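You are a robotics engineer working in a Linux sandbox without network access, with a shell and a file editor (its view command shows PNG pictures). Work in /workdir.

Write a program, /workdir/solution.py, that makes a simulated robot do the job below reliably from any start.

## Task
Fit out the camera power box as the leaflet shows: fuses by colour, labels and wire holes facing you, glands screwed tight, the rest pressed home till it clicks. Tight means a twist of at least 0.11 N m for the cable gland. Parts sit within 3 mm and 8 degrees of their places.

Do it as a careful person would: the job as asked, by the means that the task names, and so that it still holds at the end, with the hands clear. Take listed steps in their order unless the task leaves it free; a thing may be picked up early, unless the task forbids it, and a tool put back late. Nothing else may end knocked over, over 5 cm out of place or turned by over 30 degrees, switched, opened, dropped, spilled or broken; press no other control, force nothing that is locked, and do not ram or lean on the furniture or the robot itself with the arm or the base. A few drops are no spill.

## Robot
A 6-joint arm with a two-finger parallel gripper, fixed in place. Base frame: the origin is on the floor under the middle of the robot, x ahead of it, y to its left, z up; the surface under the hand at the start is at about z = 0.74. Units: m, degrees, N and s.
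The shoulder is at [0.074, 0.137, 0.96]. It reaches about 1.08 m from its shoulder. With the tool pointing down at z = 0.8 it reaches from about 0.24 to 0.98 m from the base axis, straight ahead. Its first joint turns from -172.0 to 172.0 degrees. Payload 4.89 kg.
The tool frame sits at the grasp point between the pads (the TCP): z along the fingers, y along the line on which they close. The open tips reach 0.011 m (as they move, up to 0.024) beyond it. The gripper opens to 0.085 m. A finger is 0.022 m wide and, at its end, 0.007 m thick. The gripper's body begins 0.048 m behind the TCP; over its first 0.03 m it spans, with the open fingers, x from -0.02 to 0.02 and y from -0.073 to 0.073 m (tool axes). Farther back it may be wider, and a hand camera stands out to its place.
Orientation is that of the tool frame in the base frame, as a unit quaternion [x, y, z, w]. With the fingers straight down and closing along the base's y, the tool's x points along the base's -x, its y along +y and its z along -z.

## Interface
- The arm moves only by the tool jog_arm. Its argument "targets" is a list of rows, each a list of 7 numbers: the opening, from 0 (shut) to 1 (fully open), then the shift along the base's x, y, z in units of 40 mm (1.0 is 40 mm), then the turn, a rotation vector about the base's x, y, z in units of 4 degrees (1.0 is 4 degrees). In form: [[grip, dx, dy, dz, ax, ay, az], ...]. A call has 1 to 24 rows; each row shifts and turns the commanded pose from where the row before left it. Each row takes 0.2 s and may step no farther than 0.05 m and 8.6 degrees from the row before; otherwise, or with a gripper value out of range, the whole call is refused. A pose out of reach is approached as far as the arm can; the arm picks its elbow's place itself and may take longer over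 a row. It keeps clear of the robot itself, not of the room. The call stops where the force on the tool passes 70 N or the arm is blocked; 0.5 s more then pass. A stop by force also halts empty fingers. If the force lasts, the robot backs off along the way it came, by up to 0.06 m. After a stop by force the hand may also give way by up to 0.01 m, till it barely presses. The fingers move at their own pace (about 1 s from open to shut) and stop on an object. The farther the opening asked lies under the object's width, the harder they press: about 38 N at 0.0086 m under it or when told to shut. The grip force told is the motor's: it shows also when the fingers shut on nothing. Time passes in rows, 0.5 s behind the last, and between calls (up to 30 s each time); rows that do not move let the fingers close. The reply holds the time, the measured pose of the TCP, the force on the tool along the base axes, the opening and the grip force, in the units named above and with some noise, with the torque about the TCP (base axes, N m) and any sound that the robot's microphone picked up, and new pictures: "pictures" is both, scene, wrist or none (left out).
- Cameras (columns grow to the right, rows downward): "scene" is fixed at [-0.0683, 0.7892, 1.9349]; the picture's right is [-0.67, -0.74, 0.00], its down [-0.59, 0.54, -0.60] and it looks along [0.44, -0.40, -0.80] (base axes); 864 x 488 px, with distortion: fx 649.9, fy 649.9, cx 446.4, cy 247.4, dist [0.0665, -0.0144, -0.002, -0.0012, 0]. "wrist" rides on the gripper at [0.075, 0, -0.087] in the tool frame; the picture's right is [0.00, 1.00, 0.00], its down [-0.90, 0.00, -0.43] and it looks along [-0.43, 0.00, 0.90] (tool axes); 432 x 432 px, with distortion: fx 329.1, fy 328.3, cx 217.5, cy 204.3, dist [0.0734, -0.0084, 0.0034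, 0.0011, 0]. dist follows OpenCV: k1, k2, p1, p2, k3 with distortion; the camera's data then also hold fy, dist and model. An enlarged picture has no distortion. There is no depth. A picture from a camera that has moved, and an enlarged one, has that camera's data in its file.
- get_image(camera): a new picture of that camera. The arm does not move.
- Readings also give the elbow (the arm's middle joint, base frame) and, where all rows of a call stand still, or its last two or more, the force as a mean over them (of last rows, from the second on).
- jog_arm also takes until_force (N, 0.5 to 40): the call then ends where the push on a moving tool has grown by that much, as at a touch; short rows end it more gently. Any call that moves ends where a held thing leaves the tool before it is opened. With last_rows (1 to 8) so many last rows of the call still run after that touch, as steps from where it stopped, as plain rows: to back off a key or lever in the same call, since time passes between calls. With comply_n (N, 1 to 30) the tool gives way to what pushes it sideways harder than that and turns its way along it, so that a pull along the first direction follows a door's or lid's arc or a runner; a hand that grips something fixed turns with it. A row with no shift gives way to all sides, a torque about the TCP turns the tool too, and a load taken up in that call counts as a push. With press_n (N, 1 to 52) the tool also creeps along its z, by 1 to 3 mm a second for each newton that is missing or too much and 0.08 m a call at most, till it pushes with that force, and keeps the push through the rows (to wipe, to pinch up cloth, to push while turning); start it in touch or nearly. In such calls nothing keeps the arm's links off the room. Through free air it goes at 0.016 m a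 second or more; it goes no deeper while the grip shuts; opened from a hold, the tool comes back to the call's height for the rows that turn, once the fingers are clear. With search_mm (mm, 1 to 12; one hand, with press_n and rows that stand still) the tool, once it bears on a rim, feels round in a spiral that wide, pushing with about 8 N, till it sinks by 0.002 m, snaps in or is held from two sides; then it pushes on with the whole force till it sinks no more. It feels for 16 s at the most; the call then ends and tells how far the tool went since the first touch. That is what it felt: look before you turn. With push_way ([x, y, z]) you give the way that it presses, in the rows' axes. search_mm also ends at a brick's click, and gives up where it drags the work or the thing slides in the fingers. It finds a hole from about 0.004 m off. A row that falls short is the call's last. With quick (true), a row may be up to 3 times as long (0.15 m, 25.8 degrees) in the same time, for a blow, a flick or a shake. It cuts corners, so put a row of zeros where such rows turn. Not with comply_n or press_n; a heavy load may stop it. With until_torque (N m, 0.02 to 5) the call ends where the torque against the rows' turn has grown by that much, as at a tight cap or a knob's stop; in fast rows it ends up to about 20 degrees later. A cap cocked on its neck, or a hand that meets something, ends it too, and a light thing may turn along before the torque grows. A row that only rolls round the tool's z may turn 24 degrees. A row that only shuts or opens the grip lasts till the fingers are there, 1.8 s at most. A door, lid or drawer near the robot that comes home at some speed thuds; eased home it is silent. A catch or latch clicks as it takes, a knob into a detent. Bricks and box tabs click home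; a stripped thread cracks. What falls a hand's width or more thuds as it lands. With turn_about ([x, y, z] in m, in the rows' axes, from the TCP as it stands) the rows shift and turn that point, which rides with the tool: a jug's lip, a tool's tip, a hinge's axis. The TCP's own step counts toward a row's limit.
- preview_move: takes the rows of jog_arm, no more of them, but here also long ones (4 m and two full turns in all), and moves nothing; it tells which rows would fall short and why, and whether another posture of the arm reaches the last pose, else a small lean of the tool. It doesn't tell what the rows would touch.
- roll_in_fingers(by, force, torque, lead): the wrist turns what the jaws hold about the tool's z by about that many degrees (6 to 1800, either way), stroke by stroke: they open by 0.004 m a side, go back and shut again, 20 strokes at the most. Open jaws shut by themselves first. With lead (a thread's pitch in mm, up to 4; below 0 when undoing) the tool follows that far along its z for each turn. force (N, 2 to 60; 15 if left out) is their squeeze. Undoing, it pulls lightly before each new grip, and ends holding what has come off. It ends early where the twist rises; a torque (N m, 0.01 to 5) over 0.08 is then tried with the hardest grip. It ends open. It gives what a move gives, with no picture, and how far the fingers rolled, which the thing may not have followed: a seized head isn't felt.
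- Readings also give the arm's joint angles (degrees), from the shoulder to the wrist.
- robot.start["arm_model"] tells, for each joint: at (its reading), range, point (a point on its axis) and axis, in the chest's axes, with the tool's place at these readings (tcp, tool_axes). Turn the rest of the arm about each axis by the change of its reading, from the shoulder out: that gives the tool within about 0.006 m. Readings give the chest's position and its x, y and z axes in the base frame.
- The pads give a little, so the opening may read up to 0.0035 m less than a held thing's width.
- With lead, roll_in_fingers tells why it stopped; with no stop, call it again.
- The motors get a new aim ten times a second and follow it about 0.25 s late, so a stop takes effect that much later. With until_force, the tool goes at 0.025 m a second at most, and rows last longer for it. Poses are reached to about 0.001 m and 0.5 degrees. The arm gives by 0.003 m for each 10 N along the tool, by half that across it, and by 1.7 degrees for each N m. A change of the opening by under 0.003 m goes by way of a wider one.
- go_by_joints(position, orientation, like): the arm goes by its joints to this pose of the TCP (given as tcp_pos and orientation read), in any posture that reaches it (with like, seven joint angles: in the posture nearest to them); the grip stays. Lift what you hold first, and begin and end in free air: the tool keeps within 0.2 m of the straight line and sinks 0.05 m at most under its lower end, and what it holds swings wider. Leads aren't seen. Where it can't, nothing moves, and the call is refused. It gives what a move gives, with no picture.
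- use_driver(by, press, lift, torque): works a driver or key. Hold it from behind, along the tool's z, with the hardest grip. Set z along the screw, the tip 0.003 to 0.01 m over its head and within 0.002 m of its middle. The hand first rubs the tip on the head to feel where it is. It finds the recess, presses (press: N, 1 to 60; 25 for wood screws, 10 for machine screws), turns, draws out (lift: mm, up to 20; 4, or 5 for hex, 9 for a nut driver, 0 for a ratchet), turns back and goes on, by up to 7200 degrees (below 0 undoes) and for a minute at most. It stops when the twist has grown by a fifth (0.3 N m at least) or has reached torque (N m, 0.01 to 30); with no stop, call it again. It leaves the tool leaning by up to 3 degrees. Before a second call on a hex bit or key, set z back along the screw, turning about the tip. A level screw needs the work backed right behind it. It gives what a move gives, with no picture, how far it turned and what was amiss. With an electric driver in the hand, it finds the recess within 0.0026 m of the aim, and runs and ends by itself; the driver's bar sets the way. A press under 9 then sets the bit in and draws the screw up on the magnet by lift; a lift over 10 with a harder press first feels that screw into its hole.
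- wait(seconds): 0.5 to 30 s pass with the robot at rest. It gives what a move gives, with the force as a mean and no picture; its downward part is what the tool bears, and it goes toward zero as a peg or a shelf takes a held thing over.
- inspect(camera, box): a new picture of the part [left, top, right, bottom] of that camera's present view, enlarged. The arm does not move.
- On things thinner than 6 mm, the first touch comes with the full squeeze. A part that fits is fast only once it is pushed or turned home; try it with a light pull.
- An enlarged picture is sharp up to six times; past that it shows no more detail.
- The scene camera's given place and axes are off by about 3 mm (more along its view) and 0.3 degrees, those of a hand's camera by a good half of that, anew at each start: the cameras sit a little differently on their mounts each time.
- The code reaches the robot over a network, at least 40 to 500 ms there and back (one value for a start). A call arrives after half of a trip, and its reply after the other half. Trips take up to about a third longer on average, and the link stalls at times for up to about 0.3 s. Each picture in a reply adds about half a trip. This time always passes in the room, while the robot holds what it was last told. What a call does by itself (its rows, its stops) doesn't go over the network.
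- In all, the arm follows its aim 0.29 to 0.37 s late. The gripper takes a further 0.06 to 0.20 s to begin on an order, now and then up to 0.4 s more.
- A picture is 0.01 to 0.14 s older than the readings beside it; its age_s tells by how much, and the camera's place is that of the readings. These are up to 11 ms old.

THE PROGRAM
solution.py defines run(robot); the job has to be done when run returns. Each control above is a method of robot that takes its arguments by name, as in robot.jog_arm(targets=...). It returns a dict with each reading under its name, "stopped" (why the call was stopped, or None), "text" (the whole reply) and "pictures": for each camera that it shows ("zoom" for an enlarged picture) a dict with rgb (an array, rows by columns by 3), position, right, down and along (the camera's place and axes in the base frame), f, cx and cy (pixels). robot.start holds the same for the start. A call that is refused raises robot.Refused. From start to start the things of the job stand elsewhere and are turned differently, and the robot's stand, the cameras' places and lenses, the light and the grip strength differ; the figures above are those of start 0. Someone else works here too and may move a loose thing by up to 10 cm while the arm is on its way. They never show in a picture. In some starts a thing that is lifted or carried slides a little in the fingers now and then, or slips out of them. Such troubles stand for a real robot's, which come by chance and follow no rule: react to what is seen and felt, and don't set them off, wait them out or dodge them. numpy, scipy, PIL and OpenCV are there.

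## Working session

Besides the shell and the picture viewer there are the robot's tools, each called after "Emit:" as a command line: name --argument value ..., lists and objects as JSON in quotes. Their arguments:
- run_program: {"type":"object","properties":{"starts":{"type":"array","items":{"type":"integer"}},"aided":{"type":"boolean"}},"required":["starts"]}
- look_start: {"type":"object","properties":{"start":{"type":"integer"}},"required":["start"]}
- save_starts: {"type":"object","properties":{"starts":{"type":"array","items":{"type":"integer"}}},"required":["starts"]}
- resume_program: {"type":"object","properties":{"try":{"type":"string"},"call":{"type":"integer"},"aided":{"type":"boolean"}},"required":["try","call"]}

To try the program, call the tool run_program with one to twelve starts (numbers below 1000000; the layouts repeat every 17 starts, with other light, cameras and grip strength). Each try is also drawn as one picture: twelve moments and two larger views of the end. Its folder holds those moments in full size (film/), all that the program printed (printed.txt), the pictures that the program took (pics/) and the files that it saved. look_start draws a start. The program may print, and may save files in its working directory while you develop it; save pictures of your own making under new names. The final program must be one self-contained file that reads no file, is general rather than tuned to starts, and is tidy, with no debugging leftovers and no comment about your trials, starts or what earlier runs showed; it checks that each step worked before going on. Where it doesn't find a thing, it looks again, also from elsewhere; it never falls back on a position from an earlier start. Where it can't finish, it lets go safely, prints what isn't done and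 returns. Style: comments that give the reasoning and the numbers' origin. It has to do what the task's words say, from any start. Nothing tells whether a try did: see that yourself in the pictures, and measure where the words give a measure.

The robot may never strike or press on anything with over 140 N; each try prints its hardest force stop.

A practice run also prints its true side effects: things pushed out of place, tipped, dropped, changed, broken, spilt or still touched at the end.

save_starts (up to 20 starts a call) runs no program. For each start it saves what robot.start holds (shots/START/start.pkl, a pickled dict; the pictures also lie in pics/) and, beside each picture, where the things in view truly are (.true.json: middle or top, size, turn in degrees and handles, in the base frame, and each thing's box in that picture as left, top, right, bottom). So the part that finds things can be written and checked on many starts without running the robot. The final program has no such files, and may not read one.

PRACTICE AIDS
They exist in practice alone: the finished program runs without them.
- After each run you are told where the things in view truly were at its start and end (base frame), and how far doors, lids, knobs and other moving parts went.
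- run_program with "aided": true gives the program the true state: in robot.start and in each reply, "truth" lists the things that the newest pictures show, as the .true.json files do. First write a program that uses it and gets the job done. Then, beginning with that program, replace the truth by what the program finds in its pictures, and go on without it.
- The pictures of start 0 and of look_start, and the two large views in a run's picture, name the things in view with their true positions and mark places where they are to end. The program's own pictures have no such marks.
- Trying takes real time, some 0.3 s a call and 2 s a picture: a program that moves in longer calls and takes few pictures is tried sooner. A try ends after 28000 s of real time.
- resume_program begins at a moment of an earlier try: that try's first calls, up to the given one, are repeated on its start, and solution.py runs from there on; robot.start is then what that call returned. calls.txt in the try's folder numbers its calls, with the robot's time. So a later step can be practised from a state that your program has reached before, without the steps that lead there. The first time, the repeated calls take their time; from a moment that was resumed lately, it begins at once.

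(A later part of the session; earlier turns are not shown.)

```bash
cd /workdir; cmp solution.py runs/024_start123/solution.py && echo same; grep -nE "open\(|truth|pickle|imwrite|np\.load|np\.save|trial|practice|earlier run" solution.py; cat runs/024_start*/printed.txt | sed 's/Looking again for the [a-z ]*: //' | sed -E 's/the (gland|[a-z]+ fuse|surge guard|part) /X /' | sort | uniq -c; grep -l slipped runs/024_start*/printed.txt
```

```text
same
     12 The box is fitted out.
      1 X does not go into its place.
      1 X has shifted too far in the fingers.
      2 X has slid and needs a new grip.
      2 X has slipped out of the fingers.
      5 X is not where it was.
      6 X slipped out on the way.
runs/024_start114/printed.txt
runs/024_start117/printed.txt
runs/024_start119/printed.txt
runs/024_start120/printed.txt
runs/024_start121/printed.txt
runs/024_start122/printed.txt
```

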